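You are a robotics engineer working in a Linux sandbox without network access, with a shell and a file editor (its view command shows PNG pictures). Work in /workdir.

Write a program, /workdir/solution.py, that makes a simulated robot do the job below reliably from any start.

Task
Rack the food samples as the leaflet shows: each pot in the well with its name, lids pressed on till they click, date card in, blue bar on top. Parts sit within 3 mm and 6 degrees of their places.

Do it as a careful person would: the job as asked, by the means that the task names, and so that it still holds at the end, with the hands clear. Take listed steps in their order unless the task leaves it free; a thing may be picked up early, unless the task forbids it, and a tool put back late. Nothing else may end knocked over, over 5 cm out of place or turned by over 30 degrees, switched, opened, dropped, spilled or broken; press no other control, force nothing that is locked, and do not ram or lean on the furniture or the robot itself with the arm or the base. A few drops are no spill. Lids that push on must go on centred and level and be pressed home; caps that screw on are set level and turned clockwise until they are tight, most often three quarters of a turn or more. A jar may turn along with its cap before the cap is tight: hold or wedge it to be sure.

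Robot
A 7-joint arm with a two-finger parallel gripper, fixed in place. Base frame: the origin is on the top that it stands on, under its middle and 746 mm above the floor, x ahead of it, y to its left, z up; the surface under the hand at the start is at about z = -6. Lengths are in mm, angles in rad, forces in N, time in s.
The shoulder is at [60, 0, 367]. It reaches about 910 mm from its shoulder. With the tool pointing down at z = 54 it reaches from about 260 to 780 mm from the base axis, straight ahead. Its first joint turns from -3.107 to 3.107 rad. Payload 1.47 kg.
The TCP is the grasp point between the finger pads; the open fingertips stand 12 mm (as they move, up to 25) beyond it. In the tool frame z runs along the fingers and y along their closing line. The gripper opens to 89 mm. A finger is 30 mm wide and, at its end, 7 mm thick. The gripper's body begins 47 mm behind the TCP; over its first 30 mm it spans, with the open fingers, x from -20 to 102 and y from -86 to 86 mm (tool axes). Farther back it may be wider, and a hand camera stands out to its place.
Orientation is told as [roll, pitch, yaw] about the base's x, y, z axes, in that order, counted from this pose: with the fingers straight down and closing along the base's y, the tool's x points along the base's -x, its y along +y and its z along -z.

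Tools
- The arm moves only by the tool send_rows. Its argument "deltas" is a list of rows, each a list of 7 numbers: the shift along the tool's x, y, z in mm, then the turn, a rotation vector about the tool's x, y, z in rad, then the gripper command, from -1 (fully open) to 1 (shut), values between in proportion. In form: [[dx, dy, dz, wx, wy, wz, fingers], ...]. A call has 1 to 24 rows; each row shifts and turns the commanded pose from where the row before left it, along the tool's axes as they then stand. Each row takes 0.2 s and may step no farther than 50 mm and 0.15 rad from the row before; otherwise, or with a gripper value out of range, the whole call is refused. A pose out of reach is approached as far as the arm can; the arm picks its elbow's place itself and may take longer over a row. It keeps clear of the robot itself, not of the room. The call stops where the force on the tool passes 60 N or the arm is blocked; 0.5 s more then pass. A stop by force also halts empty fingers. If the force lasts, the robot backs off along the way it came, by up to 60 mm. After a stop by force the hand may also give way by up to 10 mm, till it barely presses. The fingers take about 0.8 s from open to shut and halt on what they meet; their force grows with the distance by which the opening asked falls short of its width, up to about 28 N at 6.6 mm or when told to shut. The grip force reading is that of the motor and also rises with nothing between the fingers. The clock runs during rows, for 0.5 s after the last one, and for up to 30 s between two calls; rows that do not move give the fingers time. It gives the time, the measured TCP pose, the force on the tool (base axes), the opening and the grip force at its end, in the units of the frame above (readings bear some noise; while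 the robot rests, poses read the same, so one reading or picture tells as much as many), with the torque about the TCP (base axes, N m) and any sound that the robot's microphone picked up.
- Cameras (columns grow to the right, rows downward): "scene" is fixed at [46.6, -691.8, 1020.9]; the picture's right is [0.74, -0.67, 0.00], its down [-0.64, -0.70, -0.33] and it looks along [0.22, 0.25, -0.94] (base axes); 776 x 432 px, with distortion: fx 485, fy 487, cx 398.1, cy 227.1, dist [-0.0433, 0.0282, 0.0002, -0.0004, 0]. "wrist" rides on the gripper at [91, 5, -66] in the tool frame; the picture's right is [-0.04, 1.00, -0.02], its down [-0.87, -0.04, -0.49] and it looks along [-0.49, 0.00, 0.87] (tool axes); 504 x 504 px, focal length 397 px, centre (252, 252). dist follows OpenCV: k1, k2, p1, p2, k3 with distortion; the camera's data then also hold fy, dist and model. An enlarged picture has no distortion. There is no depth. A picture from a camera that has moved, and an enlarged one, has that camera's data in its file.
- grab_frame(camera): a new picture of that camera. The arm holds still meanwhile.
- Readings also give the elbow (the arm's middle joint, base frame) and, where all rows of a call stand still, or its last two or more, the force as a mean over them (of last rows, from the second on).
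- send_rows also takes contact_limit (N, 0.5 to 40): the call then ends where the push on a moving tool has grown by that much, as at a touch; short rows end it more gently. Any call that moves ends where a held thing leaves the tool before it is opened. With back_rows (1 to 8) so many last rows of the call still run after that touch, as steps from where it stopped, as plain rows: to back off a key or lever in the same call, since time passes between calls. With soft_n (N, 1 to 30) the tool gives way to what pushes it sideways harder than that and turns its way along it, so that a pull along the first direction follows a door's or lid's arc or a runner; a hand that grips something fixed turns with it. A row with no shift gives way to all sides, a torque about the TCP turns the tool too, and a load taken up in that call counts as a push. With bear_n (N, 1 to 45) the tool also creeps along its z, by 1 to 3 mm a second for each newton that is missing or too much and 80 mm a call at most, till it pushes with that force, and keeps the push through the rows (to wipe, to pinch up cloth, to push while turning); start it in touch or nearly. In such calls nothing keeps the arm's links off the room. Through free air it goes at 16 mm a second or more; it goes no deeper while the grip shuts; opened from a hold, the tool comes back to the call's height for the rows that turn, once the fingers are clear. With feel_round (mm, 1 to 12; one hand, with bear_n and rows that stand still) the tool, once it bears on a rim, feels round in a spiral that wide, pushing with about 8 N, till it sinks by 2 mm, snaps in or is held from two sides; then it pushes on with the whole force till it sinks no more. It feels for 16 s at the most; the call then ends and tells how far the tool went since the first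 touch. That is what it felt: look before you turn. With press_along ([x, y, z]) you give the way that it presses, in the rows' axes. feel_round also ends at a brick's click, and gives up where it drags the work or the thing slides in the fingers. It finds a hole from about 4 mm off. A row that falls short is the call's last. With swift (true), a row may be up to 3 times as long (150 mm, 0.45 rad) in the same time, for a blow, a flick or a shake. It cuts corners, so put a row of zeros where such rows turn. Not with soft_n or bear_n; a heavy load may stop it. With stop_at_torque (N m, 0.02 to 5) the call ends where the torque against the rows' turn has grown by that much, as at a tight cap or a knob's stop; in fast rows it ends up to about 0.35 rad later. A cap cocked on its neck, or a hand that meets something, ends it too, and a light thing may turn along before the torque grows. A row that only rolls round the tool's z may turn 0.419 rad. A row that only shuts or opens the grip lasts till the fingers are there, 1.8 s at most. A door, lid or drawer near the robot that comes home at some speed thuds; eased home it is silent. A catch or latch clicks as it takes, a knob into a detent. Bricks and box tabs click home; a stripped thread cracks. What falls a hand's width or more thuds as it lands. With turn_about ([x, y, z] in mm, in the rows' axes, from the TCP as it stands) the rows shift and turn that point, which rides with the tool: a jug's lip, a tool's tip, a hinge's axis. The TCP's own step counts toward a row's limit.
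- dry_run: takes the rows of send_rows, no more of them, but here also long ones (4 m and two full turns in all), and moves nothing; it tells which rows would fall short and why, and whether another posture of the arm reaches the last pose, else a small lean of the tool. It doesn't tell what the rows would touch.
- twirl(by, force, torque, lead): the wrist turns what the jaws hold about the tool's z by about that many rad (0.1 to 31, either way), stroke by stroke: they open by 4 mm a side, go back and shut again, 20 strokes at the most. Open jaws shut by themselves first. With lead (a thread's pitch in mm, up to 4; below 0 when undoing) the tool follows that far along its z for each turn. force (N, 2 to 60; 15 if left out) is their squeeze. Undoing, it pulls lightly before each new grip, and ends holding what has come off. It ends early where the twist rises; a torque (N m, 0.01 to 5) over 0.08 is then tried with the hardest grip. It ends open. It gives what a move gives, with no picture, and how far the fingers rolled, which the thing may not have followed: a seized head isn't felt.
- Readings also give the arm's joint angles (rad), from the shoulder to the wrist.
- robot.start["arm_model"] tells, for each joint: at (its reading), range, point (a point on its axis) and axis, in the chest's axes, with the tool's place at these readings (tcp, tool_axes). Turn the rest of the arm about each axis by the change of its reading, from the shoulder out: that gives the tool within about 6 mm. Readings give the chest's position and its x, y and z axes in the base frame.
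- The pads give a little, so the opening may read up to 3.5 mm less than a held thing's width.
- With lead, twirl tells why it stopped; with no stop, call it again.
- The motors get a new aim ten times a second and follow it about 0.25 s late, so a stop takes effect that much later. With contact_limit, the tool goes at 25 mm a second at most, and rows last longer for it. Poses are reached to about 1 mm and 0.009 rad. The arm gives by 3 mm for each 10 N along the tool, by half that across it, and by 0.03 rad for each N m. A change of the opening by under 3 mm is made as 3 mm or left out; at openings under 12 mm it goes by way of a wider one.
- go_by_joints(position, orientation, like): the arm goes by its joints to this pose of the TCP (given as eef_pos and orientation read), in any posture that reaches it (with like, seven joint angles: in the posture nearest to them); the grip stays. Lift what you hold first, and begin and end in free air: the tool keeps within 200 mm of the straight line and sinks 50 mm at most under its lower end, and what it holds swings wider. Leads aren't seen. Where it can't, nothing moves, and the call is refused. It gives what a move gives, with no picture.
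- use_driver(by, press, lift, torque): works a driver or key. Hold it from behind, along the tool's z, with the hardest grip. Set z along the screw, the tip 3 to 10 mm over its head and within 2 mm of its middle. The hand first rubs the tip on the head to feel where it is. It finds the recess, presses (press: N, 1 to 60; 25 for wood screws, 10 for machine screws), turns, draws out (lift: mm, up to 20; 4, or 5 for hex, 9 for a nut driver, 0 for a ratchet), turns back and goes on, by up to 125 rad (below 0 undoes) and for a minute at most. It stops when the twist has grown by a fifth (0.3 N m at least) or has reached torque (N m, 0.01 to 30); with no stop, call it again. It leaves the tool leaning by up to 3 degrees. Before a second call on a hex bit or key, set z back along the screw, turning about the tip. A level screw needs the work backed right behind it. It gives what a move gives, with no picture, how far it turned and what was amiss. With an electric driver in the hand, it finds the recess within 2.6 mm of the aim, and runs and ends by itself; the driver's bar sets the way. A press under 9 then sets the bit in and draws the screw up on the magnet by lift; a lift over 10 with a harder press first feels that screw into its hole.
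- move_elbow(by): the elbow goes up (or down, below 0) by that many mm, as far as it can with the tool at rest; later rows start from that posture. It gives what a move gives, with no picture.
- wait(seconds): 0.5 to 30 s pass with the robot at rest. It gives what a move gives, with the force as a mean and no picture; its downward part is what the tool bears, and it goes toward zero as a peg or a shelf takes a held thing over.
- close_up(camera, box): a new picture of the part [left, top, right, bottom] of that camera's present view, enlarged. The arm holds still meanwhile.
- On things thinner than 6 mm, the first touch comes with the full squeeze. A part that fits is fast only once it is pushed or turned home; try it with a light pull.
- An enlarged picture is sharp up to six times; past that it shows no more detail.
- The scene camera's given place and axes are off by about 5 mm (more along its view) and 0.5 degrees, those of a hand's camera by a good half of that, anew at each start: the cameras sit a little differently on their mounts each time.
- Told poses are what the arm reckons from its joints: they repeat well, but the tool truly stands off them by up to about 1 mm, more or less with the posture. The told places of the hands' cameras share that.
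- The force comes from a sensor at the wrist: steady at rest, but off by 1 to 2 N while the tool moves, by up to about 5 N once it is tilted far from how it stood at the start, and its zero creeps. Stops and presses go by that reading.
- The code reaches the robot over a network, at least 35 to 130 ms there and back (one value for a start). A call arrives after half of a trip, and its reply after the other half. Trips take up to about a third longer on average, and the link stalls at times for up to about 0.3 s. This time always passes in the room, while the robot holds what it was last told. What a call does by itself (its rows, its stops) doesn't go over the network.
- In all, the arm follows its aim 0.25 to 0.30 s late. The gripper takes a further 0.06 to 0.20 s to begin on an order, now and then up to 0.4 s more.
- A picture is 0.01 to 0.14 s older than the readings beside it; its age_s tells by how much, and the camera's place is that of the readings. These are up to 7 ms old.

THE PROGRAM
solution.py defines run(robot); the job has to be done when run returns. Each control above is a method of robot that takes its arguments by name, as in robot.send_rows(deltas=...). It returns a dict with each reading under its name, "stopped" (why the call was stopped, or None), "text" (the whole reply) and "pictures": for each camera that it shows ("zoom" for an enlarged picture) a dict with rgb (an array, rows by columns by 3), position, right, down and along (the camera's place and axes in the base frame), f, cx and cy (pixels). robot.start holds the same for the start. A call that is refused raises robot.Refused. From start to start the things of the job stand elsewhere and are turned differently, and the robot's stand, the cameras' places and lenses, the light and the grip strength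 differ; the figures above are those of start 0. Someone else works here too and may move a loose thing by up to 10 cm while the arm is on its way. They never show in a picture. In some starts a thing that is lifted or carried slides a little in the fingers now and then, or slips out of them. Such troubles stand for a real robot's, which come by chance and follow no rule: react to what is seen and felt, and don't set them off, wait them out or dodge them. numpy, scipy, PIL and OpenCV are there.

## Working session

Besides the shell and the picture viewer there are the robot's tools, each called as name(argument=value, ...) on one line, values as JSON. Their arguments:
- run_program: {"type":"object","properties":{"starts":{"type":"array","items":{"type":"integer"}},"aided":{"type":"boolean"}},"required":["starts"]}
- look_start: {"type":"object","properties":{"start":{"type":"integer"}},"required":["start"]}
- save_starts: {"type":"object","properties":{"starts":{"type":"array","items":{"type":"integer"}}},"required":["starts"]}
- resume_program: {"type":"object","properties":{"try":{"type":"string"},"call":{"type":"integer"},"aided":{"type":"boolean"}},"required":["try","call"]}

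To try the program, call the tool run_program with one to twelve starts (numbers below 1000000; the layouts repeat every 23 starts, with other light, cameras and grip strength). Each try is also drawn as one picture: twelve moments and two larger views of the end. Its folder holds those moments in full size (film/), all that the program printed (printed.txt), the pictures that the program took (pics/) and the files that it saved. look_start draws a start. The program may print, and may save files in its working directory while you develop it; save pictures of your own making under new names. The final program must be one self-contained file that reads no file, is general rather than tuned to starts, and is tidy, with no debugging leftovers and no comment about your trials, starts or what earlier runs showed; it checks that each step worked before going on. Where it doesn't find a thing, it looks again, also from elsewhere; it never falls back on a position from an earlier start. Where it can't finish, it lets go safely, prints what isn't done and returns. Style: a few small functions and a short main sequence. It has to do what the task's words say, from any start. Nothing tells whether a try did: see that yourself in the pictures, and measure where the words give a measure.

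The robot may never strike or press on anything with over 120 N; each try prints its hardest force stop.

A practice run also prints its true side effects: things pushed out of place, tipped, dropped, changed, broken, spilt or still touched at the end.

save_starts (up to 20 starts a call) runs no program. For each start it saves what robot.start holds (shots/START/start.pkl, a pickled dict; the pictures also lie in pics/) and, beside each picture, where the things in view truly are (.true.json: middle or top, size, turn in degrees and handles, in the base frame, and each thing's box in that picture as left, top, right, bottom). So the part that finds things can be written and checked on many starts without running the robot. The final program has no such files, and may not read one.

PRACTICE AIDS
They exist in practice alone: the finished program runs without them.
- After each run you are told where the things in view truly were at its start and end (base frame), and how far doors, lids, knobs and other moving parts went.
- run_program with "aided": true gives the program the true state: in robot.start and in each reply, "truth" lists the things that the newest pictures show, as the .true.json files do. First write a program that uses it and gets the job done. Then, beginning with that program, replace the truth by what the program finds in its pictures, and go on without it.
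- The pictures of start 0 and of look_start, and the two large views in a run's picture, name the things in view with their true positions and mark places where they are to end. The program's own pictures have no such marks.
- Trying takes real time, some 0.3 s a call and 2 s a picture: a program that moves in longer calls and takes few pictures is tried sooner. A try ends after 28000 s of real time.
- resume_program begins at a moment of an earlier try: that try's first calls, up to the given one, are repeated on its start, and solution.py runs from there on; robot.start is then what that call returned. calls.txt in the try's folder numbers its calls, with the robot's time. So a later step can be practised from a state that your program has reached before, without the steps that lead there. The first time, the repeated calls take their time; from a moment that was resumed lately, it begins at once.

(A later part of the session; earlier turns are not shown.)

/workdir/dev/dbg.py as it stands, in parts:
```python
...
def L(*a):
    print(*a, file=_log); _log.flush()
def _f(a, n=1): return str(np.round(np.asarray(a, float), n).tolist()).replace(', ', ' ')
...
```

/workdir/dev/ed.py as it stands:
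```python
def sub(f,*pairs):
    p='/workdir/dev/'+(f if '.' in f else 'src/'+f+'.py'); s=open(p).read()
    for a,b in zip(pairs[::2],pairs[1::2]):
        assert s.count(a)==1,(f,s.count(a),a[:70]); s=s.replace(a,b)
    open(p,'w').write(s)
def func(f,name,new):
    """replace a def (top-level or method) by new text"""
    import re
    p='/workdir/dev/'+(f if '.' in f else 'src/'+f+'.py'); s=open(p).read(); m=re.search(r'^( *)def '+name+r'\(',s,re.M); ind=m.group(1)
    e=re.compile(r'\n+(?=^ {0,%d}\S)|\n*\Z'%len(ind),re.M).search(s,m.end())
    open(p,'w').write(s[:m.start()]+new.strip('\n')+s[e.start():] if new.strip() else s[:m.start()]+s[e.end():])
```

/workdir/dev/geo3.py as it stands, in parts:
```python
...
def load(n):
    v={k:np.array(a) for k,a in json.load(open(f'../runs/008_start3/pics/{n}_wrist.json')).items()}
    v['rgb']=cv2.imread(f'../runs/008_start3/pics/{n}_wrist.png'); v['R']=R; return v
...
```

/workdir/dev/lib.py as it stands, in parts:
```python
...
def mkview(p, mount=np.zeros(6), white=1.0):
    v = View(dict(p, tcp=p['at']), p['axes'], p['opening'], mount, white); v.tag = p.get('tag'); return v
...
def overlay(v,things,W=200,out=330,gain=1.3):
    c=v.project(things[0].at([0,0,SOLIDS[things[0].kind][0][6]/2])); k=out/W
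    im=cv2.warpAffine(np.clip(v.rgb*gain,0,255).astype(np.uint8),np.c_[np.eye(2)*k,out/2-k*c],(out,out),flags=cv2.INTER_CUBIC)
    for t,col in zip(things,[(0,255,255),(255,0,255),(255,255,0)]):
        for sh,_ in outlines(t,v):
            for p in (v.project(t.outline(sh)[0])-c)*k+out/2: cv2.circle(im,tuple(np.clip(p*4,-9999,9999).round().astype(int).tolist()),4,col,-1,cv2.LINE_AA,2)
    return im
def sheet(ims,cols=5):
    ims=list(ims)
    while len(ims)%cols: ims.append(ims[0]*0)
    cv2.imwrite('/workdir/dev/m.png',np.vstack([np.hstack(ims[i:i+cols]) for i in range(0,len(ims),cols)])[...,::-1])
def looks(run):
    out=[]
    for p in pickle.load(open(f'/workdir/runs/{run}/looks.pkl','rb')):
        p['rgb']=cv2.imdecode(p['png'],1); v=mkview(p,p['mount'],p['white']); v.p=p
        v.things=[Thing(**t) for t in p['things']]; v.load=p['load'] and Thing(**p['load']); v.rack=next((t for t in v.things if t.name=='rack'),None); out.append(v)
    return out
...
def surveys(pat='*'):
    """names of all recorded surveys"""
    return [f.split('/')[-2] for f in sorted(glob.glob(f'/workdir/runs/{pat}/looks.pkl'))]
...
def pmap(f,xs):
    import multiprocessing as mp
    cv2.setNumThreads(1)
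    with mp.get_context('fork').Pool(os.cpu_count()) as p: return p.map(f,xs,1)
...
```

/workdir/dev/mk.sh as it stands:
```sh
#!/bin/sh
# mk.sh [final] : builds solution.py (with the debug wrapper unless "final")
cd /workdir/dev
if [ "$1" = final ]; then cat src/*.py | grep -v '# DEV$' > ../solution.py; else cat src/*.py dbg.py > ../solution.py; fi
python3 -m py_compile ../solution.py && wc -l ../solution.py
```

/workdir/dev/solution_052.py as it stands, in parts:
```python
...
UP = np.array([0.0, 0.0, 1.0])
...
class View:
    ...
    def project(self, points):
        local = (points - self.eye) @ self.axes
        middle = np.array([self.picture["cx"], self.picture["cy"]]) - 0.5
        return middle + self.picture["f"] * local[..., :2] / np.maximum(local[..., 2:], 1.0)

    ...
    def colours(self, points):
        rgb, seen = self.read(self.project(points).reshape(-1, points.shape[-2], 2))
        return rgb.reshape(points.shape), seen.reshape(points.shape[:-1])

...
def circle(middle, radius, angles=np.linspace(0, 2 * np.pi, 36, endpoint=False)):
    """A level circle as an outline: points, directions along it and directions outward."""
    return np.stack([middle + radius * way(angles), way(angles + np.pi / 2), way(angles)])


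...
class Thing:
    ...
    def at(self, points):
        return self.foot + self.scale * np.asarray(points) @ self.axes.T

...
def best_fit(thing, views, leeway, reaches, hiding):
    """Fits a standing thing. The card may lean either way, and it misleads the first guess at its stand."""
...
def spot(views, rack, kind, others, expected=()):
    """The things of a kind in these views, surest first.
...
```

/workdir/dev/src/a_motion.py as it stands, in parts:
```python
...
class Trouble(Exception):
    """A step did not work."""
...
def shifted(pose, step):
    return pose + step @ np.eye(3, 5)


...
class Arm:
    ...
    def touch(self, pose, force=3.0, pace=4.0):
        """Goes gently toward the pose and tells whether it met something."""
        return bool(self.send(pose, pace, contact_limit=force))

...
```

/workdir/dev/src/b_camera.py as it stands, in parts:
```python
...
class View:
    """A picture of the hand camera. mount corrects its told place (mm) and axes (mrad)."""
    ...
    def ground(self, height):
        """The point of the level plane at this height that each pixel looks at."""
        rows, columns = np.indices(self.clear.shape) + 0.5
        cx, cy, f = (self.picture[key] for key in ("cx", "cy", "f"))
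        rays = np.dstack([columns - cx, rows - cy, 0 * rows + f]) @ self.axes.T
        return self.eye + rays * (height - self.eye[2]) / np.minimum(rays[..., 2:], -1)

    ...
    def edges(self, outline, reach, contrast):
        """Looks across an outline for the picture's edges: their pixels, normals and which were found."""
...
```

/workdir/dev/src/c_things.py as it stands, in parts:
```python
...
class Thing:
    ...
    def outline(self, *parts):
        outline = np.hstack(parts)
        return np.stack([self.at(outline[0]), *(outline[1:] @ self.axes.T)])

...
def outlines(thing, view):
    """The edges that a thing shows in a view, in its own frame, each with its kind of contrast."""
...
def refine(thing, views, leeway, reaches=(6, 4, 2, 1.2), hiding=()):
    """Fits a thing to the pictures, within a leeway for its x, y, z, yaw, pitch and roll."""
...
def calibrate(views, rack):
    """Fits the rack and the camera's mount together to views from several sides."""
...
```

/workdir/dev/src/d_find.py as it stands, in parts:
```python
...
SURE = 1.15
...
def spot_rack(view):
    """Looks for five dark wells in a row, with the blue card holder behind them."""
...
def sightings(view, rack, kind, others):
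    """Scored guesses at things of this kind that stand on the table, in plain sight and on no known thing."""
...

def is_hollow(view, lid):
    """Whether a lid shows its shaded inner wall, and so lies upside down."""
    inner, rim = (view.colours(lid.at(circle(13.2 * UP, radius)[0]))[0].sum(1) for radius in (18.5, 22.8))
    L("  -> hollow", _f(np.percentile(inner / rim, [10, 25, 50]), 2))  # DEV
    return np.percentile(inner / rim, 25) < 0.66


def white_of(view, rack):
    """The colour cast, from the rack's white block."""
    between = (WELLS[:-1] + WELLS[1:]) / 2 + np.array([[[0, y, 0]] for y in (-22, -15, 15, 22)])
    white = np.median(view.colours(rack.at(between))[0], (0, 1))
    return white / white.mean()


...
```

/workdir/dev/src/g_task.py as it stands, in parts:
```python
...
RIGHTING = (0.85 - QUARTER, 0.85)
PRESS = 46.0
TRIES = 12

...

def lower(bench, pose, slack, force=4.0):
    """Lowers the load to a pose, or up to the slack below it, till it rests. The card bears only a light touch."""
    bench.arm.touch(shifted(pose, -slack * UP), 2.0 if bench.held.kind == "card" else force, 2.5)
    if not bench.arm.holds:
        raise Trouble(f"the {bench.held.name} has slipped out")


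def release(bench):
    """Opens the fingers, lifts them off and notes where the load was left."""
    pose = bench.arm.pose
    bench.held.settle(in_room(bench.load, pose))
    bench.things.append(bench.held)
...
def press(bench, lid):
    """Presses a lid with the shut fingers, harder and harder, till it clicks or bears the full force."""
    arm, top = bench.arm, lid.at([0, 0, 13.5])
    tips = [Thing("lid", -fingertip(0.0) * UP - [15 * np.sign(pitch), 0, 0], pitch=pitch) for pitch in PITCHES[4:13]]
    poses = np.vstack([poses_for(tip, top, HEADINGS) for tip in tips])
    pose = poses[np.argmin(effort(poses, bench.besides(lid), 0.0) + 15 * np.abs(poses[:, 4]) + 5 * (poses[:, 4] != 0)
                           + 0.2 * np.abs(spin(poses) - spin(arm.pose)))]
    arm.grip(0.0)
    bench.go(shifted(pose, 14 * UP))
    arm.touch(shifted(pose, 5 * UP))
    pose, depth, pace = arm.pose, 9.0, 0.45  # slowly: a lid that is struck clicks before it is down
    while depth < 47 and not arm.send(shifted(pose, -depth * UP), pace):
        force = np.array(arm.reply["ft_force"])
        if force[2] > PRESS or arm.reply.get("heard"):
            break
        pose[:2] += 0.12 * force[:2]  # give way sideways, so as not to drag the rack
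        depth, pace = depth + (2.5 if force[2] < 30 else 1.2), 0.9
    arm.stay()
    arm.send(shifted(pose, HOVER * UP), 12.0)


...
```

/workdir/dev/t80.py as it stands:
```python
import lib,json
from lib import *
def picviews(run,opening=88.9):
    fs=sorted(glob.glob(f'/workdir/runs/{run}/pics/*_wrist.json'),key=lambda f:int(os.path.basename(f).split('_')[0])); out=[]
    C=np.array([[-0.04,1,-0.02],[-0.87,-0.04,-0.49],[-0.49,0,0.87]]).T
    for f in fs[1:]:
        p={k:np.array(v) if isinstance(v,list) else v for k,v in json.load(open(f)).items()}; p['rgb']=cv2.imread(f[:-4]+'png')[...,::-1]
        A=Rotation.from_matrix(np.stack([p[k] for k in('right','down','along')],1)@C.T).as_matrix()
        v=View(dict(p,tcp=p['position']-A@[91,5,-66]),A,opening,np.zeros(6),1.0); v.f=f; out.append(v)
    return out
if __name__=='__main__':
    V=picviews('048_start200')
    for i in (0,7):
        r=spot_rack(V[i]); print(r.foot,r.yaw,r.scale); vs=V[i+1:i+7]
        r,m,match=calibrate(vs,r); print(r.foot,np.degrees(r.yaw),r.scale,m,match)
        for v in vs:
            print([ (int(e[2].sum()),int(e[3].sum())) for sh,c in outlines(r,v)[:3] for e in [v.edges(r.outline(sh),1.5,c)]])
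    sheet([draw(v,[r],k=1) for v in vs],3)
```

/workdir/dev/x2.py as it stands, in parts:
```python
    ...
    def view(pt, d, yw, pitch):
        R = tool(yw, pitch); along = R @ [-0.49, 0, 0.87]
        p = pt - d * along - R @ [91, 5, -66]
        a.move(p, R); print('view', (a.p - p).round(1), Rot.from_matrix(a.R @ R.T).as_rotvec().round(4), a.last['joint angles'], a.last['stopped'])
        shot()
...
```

resume_program(try="052_start212", call=476, aided=true)

```text
start 212: the program ran to its end; ended at 804 s after 6 calls; force stops 0; side effects: none; picture: runs/056_start212/film.png
truly, at the start (base frame, mm): sample rack middle [401.0, 309.0, 45.0], turned 0.0 degrees; stew sample pot middle [76.0, 441.0, 28.0], turned 107.0 degrees; rice sample pot middle [262.0, 126.0, 28.0], turned -66.0 degrees; peas sample pot middle [7.0, 400.0, 28.0], turned -22.0 degrees; beetroot sample pot middle [156.0, 400.0, 28.0], turned 92.0 degrees; custard sample pot middle [68.0, 256.0, 28.0], turned -39.0 degrees; date card middle [467.0, 441.0, 61.0], turned 4.0 degrees; keeper bar middle [419.0, 207.0, 14.0], turned 2.0 degrees; pot lid middle [656.0, 277.0, 5.0], turned 21.0 degrees; pot lid middle [793.0, 384.0, 5.0], turned 36.0 degrees; pot lid middle [660.0, 412.0, 5.0], turned -68.0 degrees; pot lid middle [395.0, 58.0, 5.0], turned -109.0 degrees; pot lid middle [673.0, 71.0, 5.0], turned -150.0 degrees; leaflet middle [332.0, 612.0, 141.0], turned 4.0 degrees; card stand middle [468.0, 438.0, 10.0], turned 4.0 degrees
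truly, at the end (base frame, mm): sample rack middle [401.0, 309.0, 45.0], turned 0.0 degrees; rice sample pot middle [340.0, 312.0, 40.0], turned -97.0 degrees; peas sample pot middle [401.0, 312.0, 40.0], turned -126.0 degrees; beetroot sample pot middle [463.0, 312.0, 40.0], turned 16.0 degrees; custard sample pot middle [526.0, 312.0, 40.0], turned -129.0 degrees; date card middle [467.0, 441.0, 61.0], turned 4.0 degrees; keeper bar middle [419.0, 207.0, 14.0], turned 2.0 degrees; pot lid middle [401.0, 312.0, 65.0], turned -8.0 degrees; pot lid middle [463.0, 312.0, 66.0], turned 167.0 degrees; pot lid middle [340.0, 312.0, 65.0], turned -173.0 degrees; pot lid middle [391.0, 57.0, 5.0], turned -108.0 degrees; pot lid middle [277.0, 312.0, 65.0], turned -150.0 degrees; card stand middle [468.0, 438.0, 10.0], turned 4.0 degrees; leaflet middle [332.0, 612.0, 141.0], turned 4.0 degrees
[463.9, 311.9, 112.3] [465.5, 311.8, 112.3]
[465.2, 311.7, 87.5] [0.2, -0.2, 0.4] None 
[465.8, 312.0, 84.4] [0.9, -0.2, 1.6] None stopped in row 11: the force o
[('beetroot sample pot', [463.0, 312.0, 40.0], 0), ('pot lid', [463.0, 312.0, 66.0], 0)]
```

```bash
cd /workdir && cp dev/solution_052.py solution.py
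```

```text
(no output)
```

```bash
cd /workdir/dev && cat > t88.py <<'E'
from t80 import *
V=picviews('052_start212'); n=lambda v:int(os.path.basename(v.f).split('_')[0])
C=[v for v in V if v.eye[2]<300 and 280<n(v)<526]
print([(n(v),v.picture['tcp'].round().tolist()) for v in C])
sheet([cv2.resize(np.clip(v.rgb*1.2,0,255).astype(np.uint8),(300,300)) for v in C[:10]],5)
E
python3 t88.py
```

```text
[(287, [400.0, 315.0, 152.0]), (289, [400.0, 315.0, 152.0]), (293, [737.0, 352.0, 67.0]), (385, [473.0, 162.0, 92.0]), (426, [443.0, 125.0, 91.0]), (476, [440.0, 82.0, 92.0]), (516, [443.0, 125.0, 91.0]), (520, [444.0, 126.0, 21.0])]
```

View /workdir/dev/m.png

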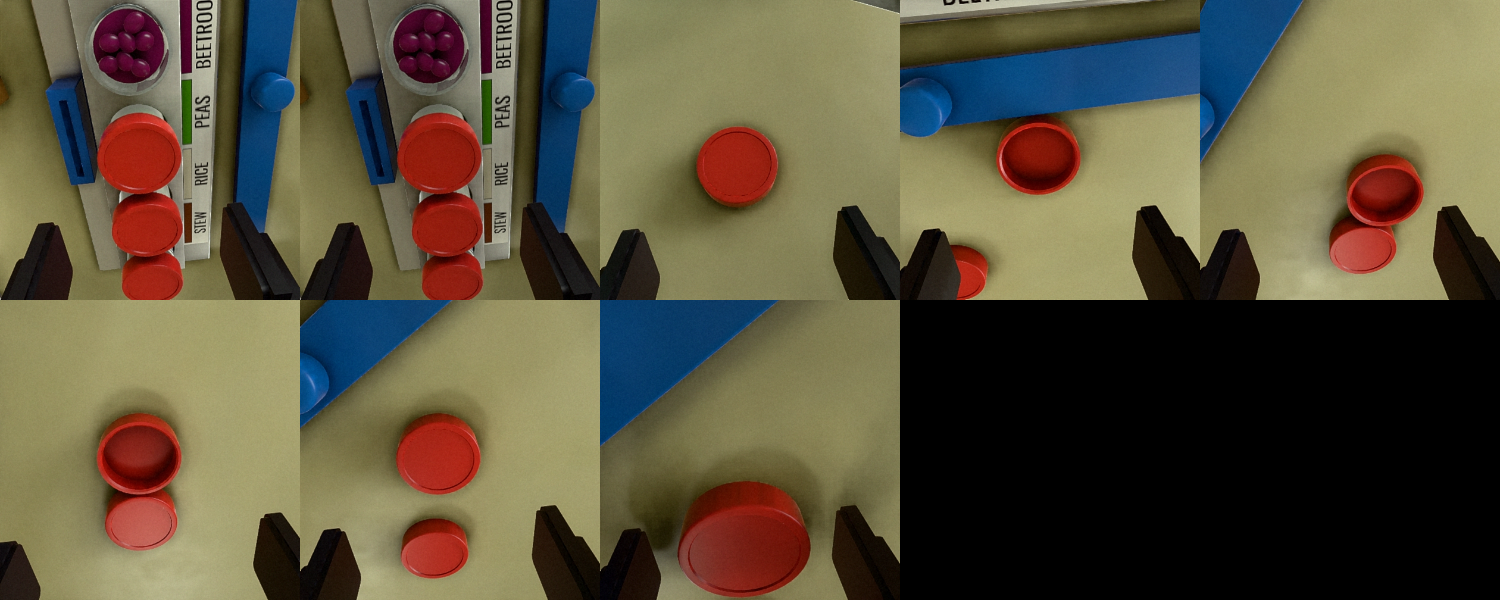

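```bash
cd /workdir/dev; cat > t89.py <<'E'
from t80 import *
RAD=np.arange(12,24.1,0.5)
def prof(v,t): return np.array([v.colours(t.at(circle(13.2*UP,r)[0]))[0].sum(1) for r in list(RAD)+[22.8]])
def one(run):
    P=pickle.load(open(f'/workdir/runs/{run}/looks.pkl','rb')); out=[]
    for p in P:
        if p['tag']!='recognise' or p['at'][2]>130 or p['load']: continue
        aim=p['at']+p['axes'][:,2]*90; U=[u for u in p['truth'] if 'lid' in u['name'] and np.linalg.norm(aim-u['centre'])<22 and (u['tilt']<5 or u['tilt']>175)]
        if not U: continue
        p['rgb']=cv2.imdecode(p['png'],1); v=mkview(p,p['mount'],p['white']); r=Thing(**p['things'][1])
        t,m=best_fit(Thing('lid',np.r_[U[0]['centre'][:2],r.foot[2]],0,r.scale),[v],(8,8,0,0),(6,3,1.5),[])
        d=v.eye-t.foot; out.append((run,p['call'],U[0]['tilt']>90,np.degrees(np.arccos(d[2]/np.linalg.norm(d))),prof(v,t)))
    return out
R=sum(pmap(one,surveys('0[234][0-9]_*')),[])
V=picviews('052_start212'); n=lambda v:int(os.path.basename(v.f).split('_')[0]); rack=Thing('rack',np.array([401,311,-2.]),0,1.073)
for v in V:
    if n(v) in(293,385,476,516):
        t=min(spot([v],rack,'lid',[]),key=lambda t:np.linalg.norm(v.project(t.foot)-252)); d=v.eye-t.foot
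        R.append(('212',n(v),n(v) in(385,476),np.degrees(np.arccos(d[2]/np.linalg.norm(d))),prof(v,t)))
pickle.dump(R,open('hollow.pkl','wb')); print(len(R),sum(r[2] for r in R))
E
time python3 t89.py; cat > t90.py <<'E'
import pickle,numpy as np
np.set_printoptions(suppress=True,precision=2,linewidth=200)
R=pickle.load(open('hollow.pkl','rb')); RAD=list(np.arange(12,24.1,0.5)); H=np.array([r[2] for r in R]); A=np.array([r[3] for r in R])
print('angles of hollow',np.sort(A[H]).round())
for radii,q in (((18.5,),25),((17,18.5),25),((16,18.5),25),((16.5,18,19.5),25),((17,19),25),((16,18),25),((15,17),25),((16,18),15),((17,19),15)):
    x=np.array([np.percentile(r[4][[RAD.index(a) for a in radii]].max(0)/r[4][-1],q) for r in R])
    print(radii,q,'upright low',np.sort(x[~H])[:6],'hollow high',np.sort(x[H])[-6:],x[-4:])
E
python3 t90.py
```

```text
Traceback (most recent call last):
  File "/workdir/dev/t89.py", line 18, in <module>
    t=min(spot([v],rack,'lid',[]),key=lambda t:np.linalg.norm(v.project(t.foot)-252)); d=v.eye-t.foot
ValueError: min() iterable argument is empty

real	0m12.674s
user	0m13.766s
sys	0m2.970s
Traceback (most recent call last):
  File "/workdir/dev/t90.py", line 3, in <module>
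    R=pickle.load(open('hollow.pkl','rb')); RAD=list(np.arange(12,24.1,0.5)); H=np.array([r[2] for r in R]); A=np.array([r[3] for r in R])
                  ~~~~^^^^^^^^^^^^^^^^^^^
FileNotFoundError: [Errno 2] No such file or directory: 'hollow.pkl'
```

```bash
cd /workdir/dev && python3 - <<'E'
from ed import *
sub('t89.py',"t=min(spot([v],rack,'lid',[]),key=lambda t:np.linalg.norm(v.project(t.foot)-252));","px={293:(137,166),385:(138,155),476:(139,153),516:(138,155)}[n(v)]; g=v.ground(9.)[int(px[1]*1.68),int(px[0]*1.68)]; t,m=refine(Thing('lid',np.r_[g[:2],-2],0,1.073),[v],(8,8,3,0,0,0),(10,6,3,1.5)); print(t.foot,m);")
E
python3 t89.py && python3 t90.py
```

```text
[795.46 384.88  -4.16] 0.6590909090909091
[475.18 165.1    1.74] 0.8636363636363636
[443.01  80.76  -2.52] 0.5681818181818182
[446.68 126.96   0.57] 0.9545454545454546
696 9
angles of hollow [28. 28. 28. 29. 29. 29. 31. 31. 41.]
(18.5,) 25 upright low [0.5  0.66 0.66 0.67 0.7  0.71] hollow high [0.35 0.37 0.37 0.42 0.45 0.48] [0.92 0.37 0.37 0.9 ]
(17, 18.5) 25 upright low [0.71 0.72 0.77 0.79 0.8  0.81] hollow high [0.35 0.37 0.39 0.45 0.46 0.51] [0.94 0.37 0.39 0.93]
(16, 18.5) 25 upright low [0.7  0.72 0.76 0.79 0.8  0.81] hollow high [0.35 0.38 0.4  0.46 0.5  0.54] [0.93 0.38 0.4  0.94]
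(16.5, 18, 19.5) 25 upright low [0.76 0.78 0.81 0.81 0.82 0.83] hollow high [0.39 0.39 0.42 0.46 0.53 0.68] [0.94 0.39 0.42 0.94]
(17, 19) 25 upright low [0.76 0.77 0.79 0.8  0.8  0.81] hollow high [0.37 0.39 0.4  0.45 0.53 0.54] [0.93 0.39 0.4  0.95]
(16, 18) 25 upright low [0.66 0.74 0.76 0.8  0.8  0.81] hollow high [0.35 0.36 0.37 0.44 0.49 0.51] [0.93 0.36 0.37 0.94]
(15, 17) 25 upright low [0.69 0.73 0.8  0.8  0.81 0.81] hollow high [0.33 0.34 0.36 0.45 0.48 0.5 ] [0.95 0.34 0.36 0.97]
(16, 18) 15 upright low [0.62 0.65 0.66 0.69 0.71 0.71] hollow high [0.33 0.33 0.35 0.36 0.41 0.47] [0.9  0.33 0.35 0.89]
(17, 19) 15 upright low [0.62 0.64 0.67 0.68 0.69 0.7 ] hollow high [0.36 0.36 0.37 0.37 0.43 0.48] [0.9  0.36 0.37 0.92]
```

```bash
cd /workdir/dev && cat > t91.py <<'E'
from t80 import *
import lib
lib.L=lambda *a:print(*a); lib._f=lambda a,n:np.round(a,n)
V=picviews('052_start212'); n=lambda v:int(os.path.basename(v.f).split('_')[0])
rack,m,match=calibrate(V[1:7],spot_rack(V[0])); w=white_of(V[2],rack); print(rack.foot,rack.scale,m,match)
v=[v for v in V if n(v)==293][0]; v=View(v.picture,v.tool_axes,74,m,w)
for x,y in ((793,384),(794,385),(792,383)):
    S=spot([v],rack,'lid',[],[(SURE-.63,Thing('lid',np.r_[x,y,rack.foot[2]],0,rack.scale))])
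    for t in S:
        print(t.foot,t.score,is_hollow(v,t))
        P=np.array([v.colours(t.at(circle(13.2*UP,r)[0]))[0].sum(1) for r in (16,17,18,19,22.8)]); print([np.percentile(P[i].max(0)/P[-1],25).round(2) for i in([1,3],[0,2])])
sheet([overlay(v,[t],200,400)],1)
E
python3 t91.py
```

```text
[401.17 311.14  -3.12] 1.080884147332642 [-1.47  0.66  2.93 -1.95 -4.55  0.41] 0.9630635524171646
  -> hollow [0.48 0.58 0.9 ]
[795.78 385.46  -3.12] (0.93, 0.52) True
[np.float32(0.77), np.float32(0.75)]
  -> hollow [0.48 0.58 0.9 ]
[795.78 385.46  -3.12] (0.93, 0.52) True
[np.float32(0.77), np.float32(0.75)]
  -> hollow [0.48 0.58 0.9 ]
[795.78 385.46  -3.12] (0.93, 0.52) True
[np.float32(0.77), np.float32(0.75)]
```

View /workdir/dev/m.png

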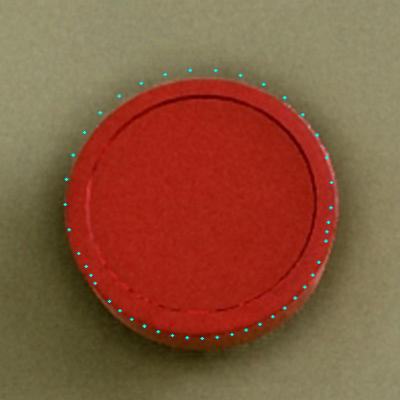

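```bash
cd /workdir/dev && sed -i 's/\[0\].sum(1) for r in list(RAD)/[0][:,0] for r in list(RAD)/' t89.py && python3 t89.py >/dev/null && python3 t90.py | cut -c1-130 | sed -n '2,3p;6,7p'; cat >> t91.py <<'E'
print('eye',v.eye)
P=np.array([v.colours(t.at(circle(13.2*UP,r)[0]))[0][:,0] for r in (17,19,22.8)]); print('red',np.percentile(P[:2].max(0)/P[-1],25))
for s,g in sightings(v,rack,'lid',[]): print('sight',s,g.foot)
for R in ((10,),(10,6),(10,6,3),(10,6,3,1.5),(10,10,6,6,3,3)):
    f,m=refine(g,[v],(8,8,0,0,0,0),R); print(R,f.foot,m)
(sh,c),=outlines(t,v); O=t.outline(sh); px,nm,found,seen=v.edges(O,6,c); print(np.sum((v.project(O[0])-px)*nm,1).round(1),found.sum(),seen.sum())
E
python3 t91.py | tail -11
```

```text
(18.5,) 25 upright low [0.83 0.84 0.86 0.86 0.86 0.87] hollow high [0.47 0.47 0.48 0.5  0.55 0.55] [0.95 0.47 0.48 0.95]
(17, 18.5) 25 upright low [0.87 0.91 0.91 0.92 0.92 0.92] hollow high [0.47 0.49 0.51 0.51 0.55 0.58] [0.96 0.47 0.49 0.96]
(17, 19) 25 upright low [0.89 0.91 0.91 0.92 0.92 0.92] hollow high [0.49 0.51 0.51 0.52 0.59 0.59] [0.96 0.49 0.51 0.96]
(16, 18) 25 upright low [0.87 0.91 0.92 0.93 0.93 0.93] hollow high [0.46 0.49 0.5  0.52 0.56 0.6 ] [0.97 0.46 0.5  0.97]
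[np.float32(0.77), np.float32(0.75)]
eye [745.24 350.89 176.32]
red 0.9665245
sight 0.9253833852363212 [792.63 383.23  -3.12]
(10,) [795.16 384.91  -3.12] 0.3409090909090909
(10, 6) [795.16 384.89  -3.12] 0.36363636363636365
(10, 6, 3) [795.51 385.15  -3.12] 0.38636363636363635
(10, 6, 3, 1.5) [795.78 385.46  -3.12] 0.5227272727272727
(10, 10, 6, 6, 3, 3) [795.33 385.05  -3.12] 0.3409090909090909
[-1.3 -1.1 -0.3  0.2  0.2  0.4  0.9  0.7  0.9  1.2  0.7 -5.6 -5.6 -0.1 -0.3 -0.8 -1.8 -1.8 -2.3 -0.8  0.4  1.2  2.2  2.7  3.7  4.2  4.7  4.7  4.9  4.7  4.7  4.2  3.7  2.9  1.9  0.4 -1.1 -2.6 -2.3
 -3.1 -3.1 -2.8 -3.8 -4.1] 44 44
```

```bash
cd /workdir/dev && cp -r src src_052 && python3 - <<'E'
from ed import *
func('d_find','is_hollow','''
def is_hollow(view, lid):
    """Whether a lid shows the broad shade of its inner wall, and so lies upside down."""
    *inner, rim = (view.colours(lid.at(circle(13.2 * UP, radius)[0]))[0][:, 0] for radius in (17.0, 19.0, 22.8))
    L("  -> hollow", _f(np.percentile(np.max(inner, 0) / rim, [10, 25, 50]), 2))  # DEV
    return np.percentile(np.max(inner, 0) / rim, 25) < 0.74
''')
func('g_task','lower','''
def lower(bench, pose, slack, force=4.0):
    """Lowers the load to a pose, or up to the slack below it, till it rests. The card bears only a light touch."""
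    arm, kind = bench.arm, bench.held.kind
    if kind != "lid":
        arm.touch(shifted(pose, -slack * UP), 2.0 if kind == "card" else force, 2.5)
    elif not arm.touch(shifted(pose, 4 * UP), force, 2.5):
        arm.touch(shifted(pose, -min(slack, 6) * UP), force, CREEP)
    if not arm.holds:
        raise Trouble(f"the {bench.held.name} has slipped out")
''')
sub('g_task','''PRESS = 46.0
''','''# The greatest force on a lid, and the step per row with which it is met: a lid that is struck clicks before it is down.
PRESS, CREEP = 46.0, 0.45
''','''arm.pose, 9.0, 0.45  # slowly: a lid that is struck clicks before it is down''','arm.pose, 9.0, CREEP')
E
./mk.sh && python3 smoke.py | tail -1; awk 'length>120' src/*.py | grep -v 'DEV$'
```

```text
1736 ../solution.py
smoke done
```

run_program(starts=[212,98,172,140,157,95], aided=true)

```text
start 212: the program ran to its end; ended at 617 s after 404 calls; force stops 0; side effects: none; picture: runs/057_start212/film.png
truly, at the start (base frame, mm): sample rack middle [401.0, 309.0, 45.0], turned 0.0 degrees; stew sample pot middle [76.0, 441.0, 28.0], turned 107.0 degrees; rice sample pot middle [262.0, 126.0, 28.0], turned -66.0 degrees; peas sample pot middle [7.0, 400.0, 28.0], turned -22.0 degrees; beetroot sample pot middle [156.0, 400.0, 28.0], turned 92.0 degrees; custard sample pot middle [68.0, 256.0, 28.0], turned -39.0 degrees; date card middle [467.0, 441.0, 61.0], turned 4.0 degrees; keeper bar middle [419.0, 207.0, 14.0], turned 2.0 degrees; pot lid middle [656.0, 277.0, 5.0], turned 21.0 degrees; pot lid middle [793.0, 384.0, 5.0], turned 36.0 degrees; pot lid middle [660.0, 412.0, 5.0], turned -68.0 degrees; pot lid middle [395.0, 58.0, 5.0], turned -109.0 degrees; pot lid middle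 [673.0, 71.0, 5.0], turned -150.0 degrees; leaflet middle [332.0, 612.0, 141.0], turned 4.0 degrees; card stand middle [468.0, 438.0, 10.0], turned 4.0 degrees
truly, at the end (base frame, mm): sample rack middle [400.0, 309.0, 45.0], turned 0.0 degrees; stew sample pot middle [276.0, 312.0, 40.0], turned 76.0 degrees; date card middle [399.0, 359.0, 69.0], turned 0.0 degrees; keeper bar middle [401.0, 310.0, 90.0], turned 0.0 degrees; pot lid middle [401.0, 311.0, 65.0], turned -9.0 degrees; pot lid middle [462.0, 311.0, 65.0], turned -39.0 degrees; pot lid middle [524.0, 312.0, 65.0], turned -159.0 degrees; pot lid middle [276.0, 312.0, 65.0], turned -124.0 degrees; pot lid middle [339.0, 311.0, 65.0], turned -150.0 degrees; card stand middle [468.0, 438.0, 10.0], turned 4.0 degrees; leaflet middle [332.0, 612.0, 141.0], turned 4.0 degrees

start 98: the program ran to its end; ended at 580 s after 379 calls; force stops 1, the hardest at 71 N; side effects: none; picture: runs/057_start98/film.png
truly, at the start (base frame, mm): sample rack middle [238.0, -252.0, 44.0], turned -96.0 degrees; stew sample pot middle [426.0, -89.0, 28.0], turned 170.0 degrees; rice sample pot middle [478.0, -8.0, 28.0], turned 13.0 degrees; peas sample pot middle [424.0, 87.0, 28.0], turned -63.0 degrees; beetroot sample pot middle [179.0, 42.0, 28.0], turned -109.0 degrees; custard sample pot middle [291.0, 267.0, 28.0], turned -128.0 degrees; date card middle [346.0, -331.0, 59.0], turned -84.0 degrees; keeper bar middle [131.0, -201.0, 15.0], turned -104.0 degrees; pot lid middle [81.0, -449.0, 6.0], turned -81.0 degrees; pot lid middle [151.0, -478.0, 6.0], turned 0.0 degrees; pot lid middle [-9.0, -569.0, 6.0], turned -121.0 degrees; pot lid middle [51.0, -266.0, 6.0], turned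 68.0 degrees; pot lid middle [340.0, -465.0, 6.0], turned 144.0 degrees; card stand middle [343.0, -331.0, 12.0], turned -84.0 degrees
truly, at the end (base frame, mm): sample rack middle [238.0, -252.0, 44.0], turned -96.0 degrees; stew sample pot middle [252.0, -135.0, 39.0], turned 59.0 degrees; rice sample pot middle [247.0, -195.0, 39.0], turned -82.0 degrees; peas sample pot middle [240.0, -251.0, 39.0], turned -172.0 degrees; beetroot sample pot middle [233.0, -311.0, 39.0], turned 156.0 degrees; custard sample pot middle [227.0, -369.0, 39.0], turned 90.0 degrees; date card middle [285.0, -257.0, 66.0], turned -96.0 degrees; keeper bar middle [239.0, -252.0, 87.0], turned -96.0 degrees; pot lid middle [252.0, -135.0, 63.0], turned -133.0 degrees; pot lid middle [241.0, -251.0, 64.0], turned -21.0 degrees; pot lid middle [233.0, -311.0, 63.0], turned -127.0 degrees; pot lid middle [227.0, -369.0, 63.0], turned -16.0 degrees; pot lid middle [247.0, -195.0, 63.0], turned 108.0 degrees; card stand middle [343.0, -331.0, 12.0], turned -84.0 degrees; leaflet middle [544.0, -320.0, 134.0], turned -105.0 degrees

start 172: the program ran to its end; ended at 555 s after 360 calls; force stops 0; side effects: none; picture: runs/057_start172/film.png
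truly, at the start (base frame, mm): sample rack middle [448.0, 224.0, 38.0], turned 0.0 degrees; stew sample pot middle [231.0, 325.0, 21.0], turned 95.0 degrees; rice sample pot middle [218.0, 66.0, 21.0], turned 12.0 degrees; peas sample pot middle [76.0, 330.0, 21.0], turned 17.0 degrees; beetroot sample pot middle [112.0, 473.0, 21.0], turned -145.0 degrees; custard sample pot middle [345.0, 360.0, 21.0], turned 143.0 degrees; date card middle [495.0, 338.0, 54.0], turned 15.0 degrees; keeper bar middle [456.0, 115.0, 8.0], turned -5.0 degrees; pot lid middle [398.0, 13.0, -1.0], turned 139.0 degrees; pot lid middle [553.0, 1.0, -1.0], turned -138.0 degrees; pot lid middle [766.0, 54.0, -1.0], turned 124.0 degrees; pot lid middle [714.0, 248.0, -1.0], turned 158.0 degrees; pot lid middle [697.0, 78.0, -1.0], turned -124.0 degrees
truly, at the end (base frame, mm): sample rack middle [448.0, 224.0, 38.0], turned 0.0 degrees; date card middle [448.0, 273.0, 61.0], turned -1.0 degrees; keeper bar middle [449.0, 226.0, 81.0], turned 0.0 degrees; pot lid middle [329.0, 228.0, 58.0], turned 139.0 degrees; pot lid middle [389.0, 227.0, 58.0], turned -136.0 degrees; pot lid middle [509.0, 225.0, 58.0], turned 123.0 degrees; pot lid middle [447.0, 226.0, 58.0], turned 142.0 degrees; pot lid middle [568.0, 226.0, 58.0], turned -124.0 degrees; card stand middle [496.0, 335.0, 5.0], turned 15.0 degrees; leaflet middle [453.0, 511.0, 130.0], turned -8.0 degrees

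start 140: the program ran to its end; ended at 175 s after 113 calls; force stops 0; side effects: none; picture: runs/057_start140/film.png
truly, at the start (base frame, mm): sample rack middle [202.0, -401.0, 40.0], turned -92.0 degrees; stew sample pot middle [75.0, -154.0, 23.0], turned -6.0 degrees; rice sample pot middle [345.0, -162.0, 23.0], turned 45.0 degrees; peas sample pot middle [315.0, -300.0, 23.0], turned -69.0 degrees; beetroot sample pot middle [108.0, -248.0, 23.0], turned -74.0 degrees; custard sample pot middle [201.0, -103.0, 23.0], turned -81.0 degrees; date card middle [321.0, -550.0, 55.0], turned -94.0 degrees; keeper bar middle [11.0, -497.0, 10.0], turned -106.0 degrees; pot lid middle [280.0, -643.0, 1.0], turned -123.0 degrees; pot lid middle [147.0, -764.0, 1.0], turned 53.0 degrees; pot lid middle [54.0, -625.0, 1.0], turned 96.0 degrees; pot lid middle [346.0, -720.0, 1.0], turned -61.0 degrees; pot lid middle [343.0, -391.0, 1.0], turned 61.0 degrees; leaflet middle [501.0, -297.0, 131.0], turned -98.0 degrees
truly, at the end (base frame, mm): sample rack middle [202.0, -401.0, 40.0], turned -92.0 degrees; stew sample pot middle [73.0, -155.0, 23.0], turned -7.0 degrees; rice sample pot middle [345.0, -162.0, 23.0], turned 45.0 degrees; peas sample pot middle [315.0, -300.0, 23.0], turned -69.0 degrees; beetroot sample pot middle [58.0, -218.0, 23.0], turned -73.0 degrees; custard sample pot middle [201.0, -103.0, 23.0], turned -81.0 degrees; date card middle [321.0, -550.0, 55.0], turned -94.0 degrees; keeper bar middle [11.0, -497.0, 10.0], turned -106.0 degrees; pot lid middle [280.0, -643.0, 1.0], turned -123.0 degrees; pot lid middle [147.0, -764.0, 1.0], turned 53.0 degrees; pot lid middle [54.0, -625.0, 1.0], turned 96.0 degrees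; pot lid middle [346.0, -720.0, 1.0], turned -61.0 degrees; pot lid middle [343.0, -391.0, 1.0], turned 61.0 degrees; card stand middle [319.0, -550.0, 6.0], turned -94.0 degrees
Stopped: the hand did not arrive (out of reach). Not done: pots, lids, date card, bar.

start 157: the program ran to its end; ended at 611 s after 402 calls; force stops 0; side effects: none; picture: runs/057_start157/film.png
truly, at the start (base frame, mm): sample rack middle [400.0, -133.0, 39.0], turned -47.0 degrees; stew sample pot middle [272.0, 211.0, 21.0], turned 149.0 degrees; peas sample pot middle [167.0, -197.0, 21.0], turned -99.0 degrees; beetroot sample pot middle [494.0, -19.0, 21.0], turned -52.0 degrees; custard sample pot middle [199.0, 31.0, 21.0], turned 47.0 degrees; date card middle [570.0, -151.0, 54.0], turned -32.0 degrees; keeper bar middle [323.0, -249.0, 8.0], turned -43.0 degrees; pot lid middle [682.0, -421.0, -1.0], turned 138.0 degrees; pot lid middle [263.0, -429.0, -1.0], turned -115.0 degrees; pot lid middle [742.0, -285.0, -1.0], turned -139.0 degrees; pot lid middle [370.0, -436.0, -1.0], turned -108.0 degrees; pot lid middle [592.0, -329.0, -1.0], turned 158.0 degrees
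truly, at the end (base frame, mm): sample rack middle [400.0, -133.0, 39.0], turned -47.0 degrees; stew sample pot middle [316.0, -41.0, 33.0], turned 58.0 degrees; date card middle [435.0, -99.0, 62.0], turned -47.0 degrees; keeper bar middle [401.0, -132.0, 82.0], turned -47.0 degrees; pot lid middle [444.0, -176.0, 58.0], turned 122.0 degrees; pot lid middle [360.0, -88.0, 58.0], turned -102.0 degrees; pot lid middle [486.0, -223.0, 58.0], turned -141.0 degrees; pot lid middle [316.0, -41.0, 58.0], turned -95.0 degrees; pot lid middle [400.0, -132.0, 58.0], turned 143.0 degrees; card stand middle [572.0, -149.0, 4.0], turned -32.0 degrees; leaflet middle [656.0, 18.0, 133.0], turned -49.0 degrees

start 95: the program ran to its end; ended at 868 s after 544 calls; force stops 0; side effects: none; picture: runs/057_start95/film.png
truly, at the start (base frame, mm): sample rack middle [456.0, -108.0, 39.0], turned -46.0 degrees; stew sample pot middle [447.0, 88.0, 22.0], turned -95.0 degrees; rice sample pot middle [260.0, 178.0, 22.0], turned 22.0 degrees; peas sample pot middle [223.0, -158.0, 22.0], turned 110.0 degrees; beetroot sample pot middle [329.0, 150.0, 22.0], turned 142.0 degrees; custard sample pot middle [236.0, -22.0, 22.0], turned -62.0 degrees; date card middle [621.0, -94.0, 53.0], turned -40.0 degrees; keeper bar middle [396.0, -187.0, 9.0], turned -45.0 degrees; pot lid middle [311.0, -211.0, 0.0], turned 97.0 degrees; pot lid middle [341.0, -335.0, 0.0], turned 78.0 degrees; pot lid middle [515.0, -366.0, 0.0], turned -150.0 degrees; pot lid middle [681.0, -372.0, 0.0], turned 87.0 degrees; pot lid middle [604.0, -424.0, 0.0], turned -155.0 degrees
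truly, at the end (base frame, mm): sample rack middle [456.0, -108.0, 39.0], turned -46.0 degrees; date card middle [491.0, -74.0, 61.0], turned -46.0 degrees; keeper bar middle [458.0, -106.0, 81.0], turned -46.0 degrees; pot lid middle [500.0, -150.0, 58.0], turned 36.0 degrees; pot lid middle [457.0, -106.0, 58.0], turned 76.0 degrees; pot lid middle [541.0, -193.0, 58.0], turned -149.0 degrees; pot lid middle [376.0, -21.0, 58.0], turned 123.0 degrees; pot lid middle [419.0, -63.0, 58.0], turned -154.0 degrees; leaflet middle [647.0, 106.0, 129.0], turned -46.0 degrees; card stand middle [623.0, -92.0, 5.0], turned -40.0 degrees
```

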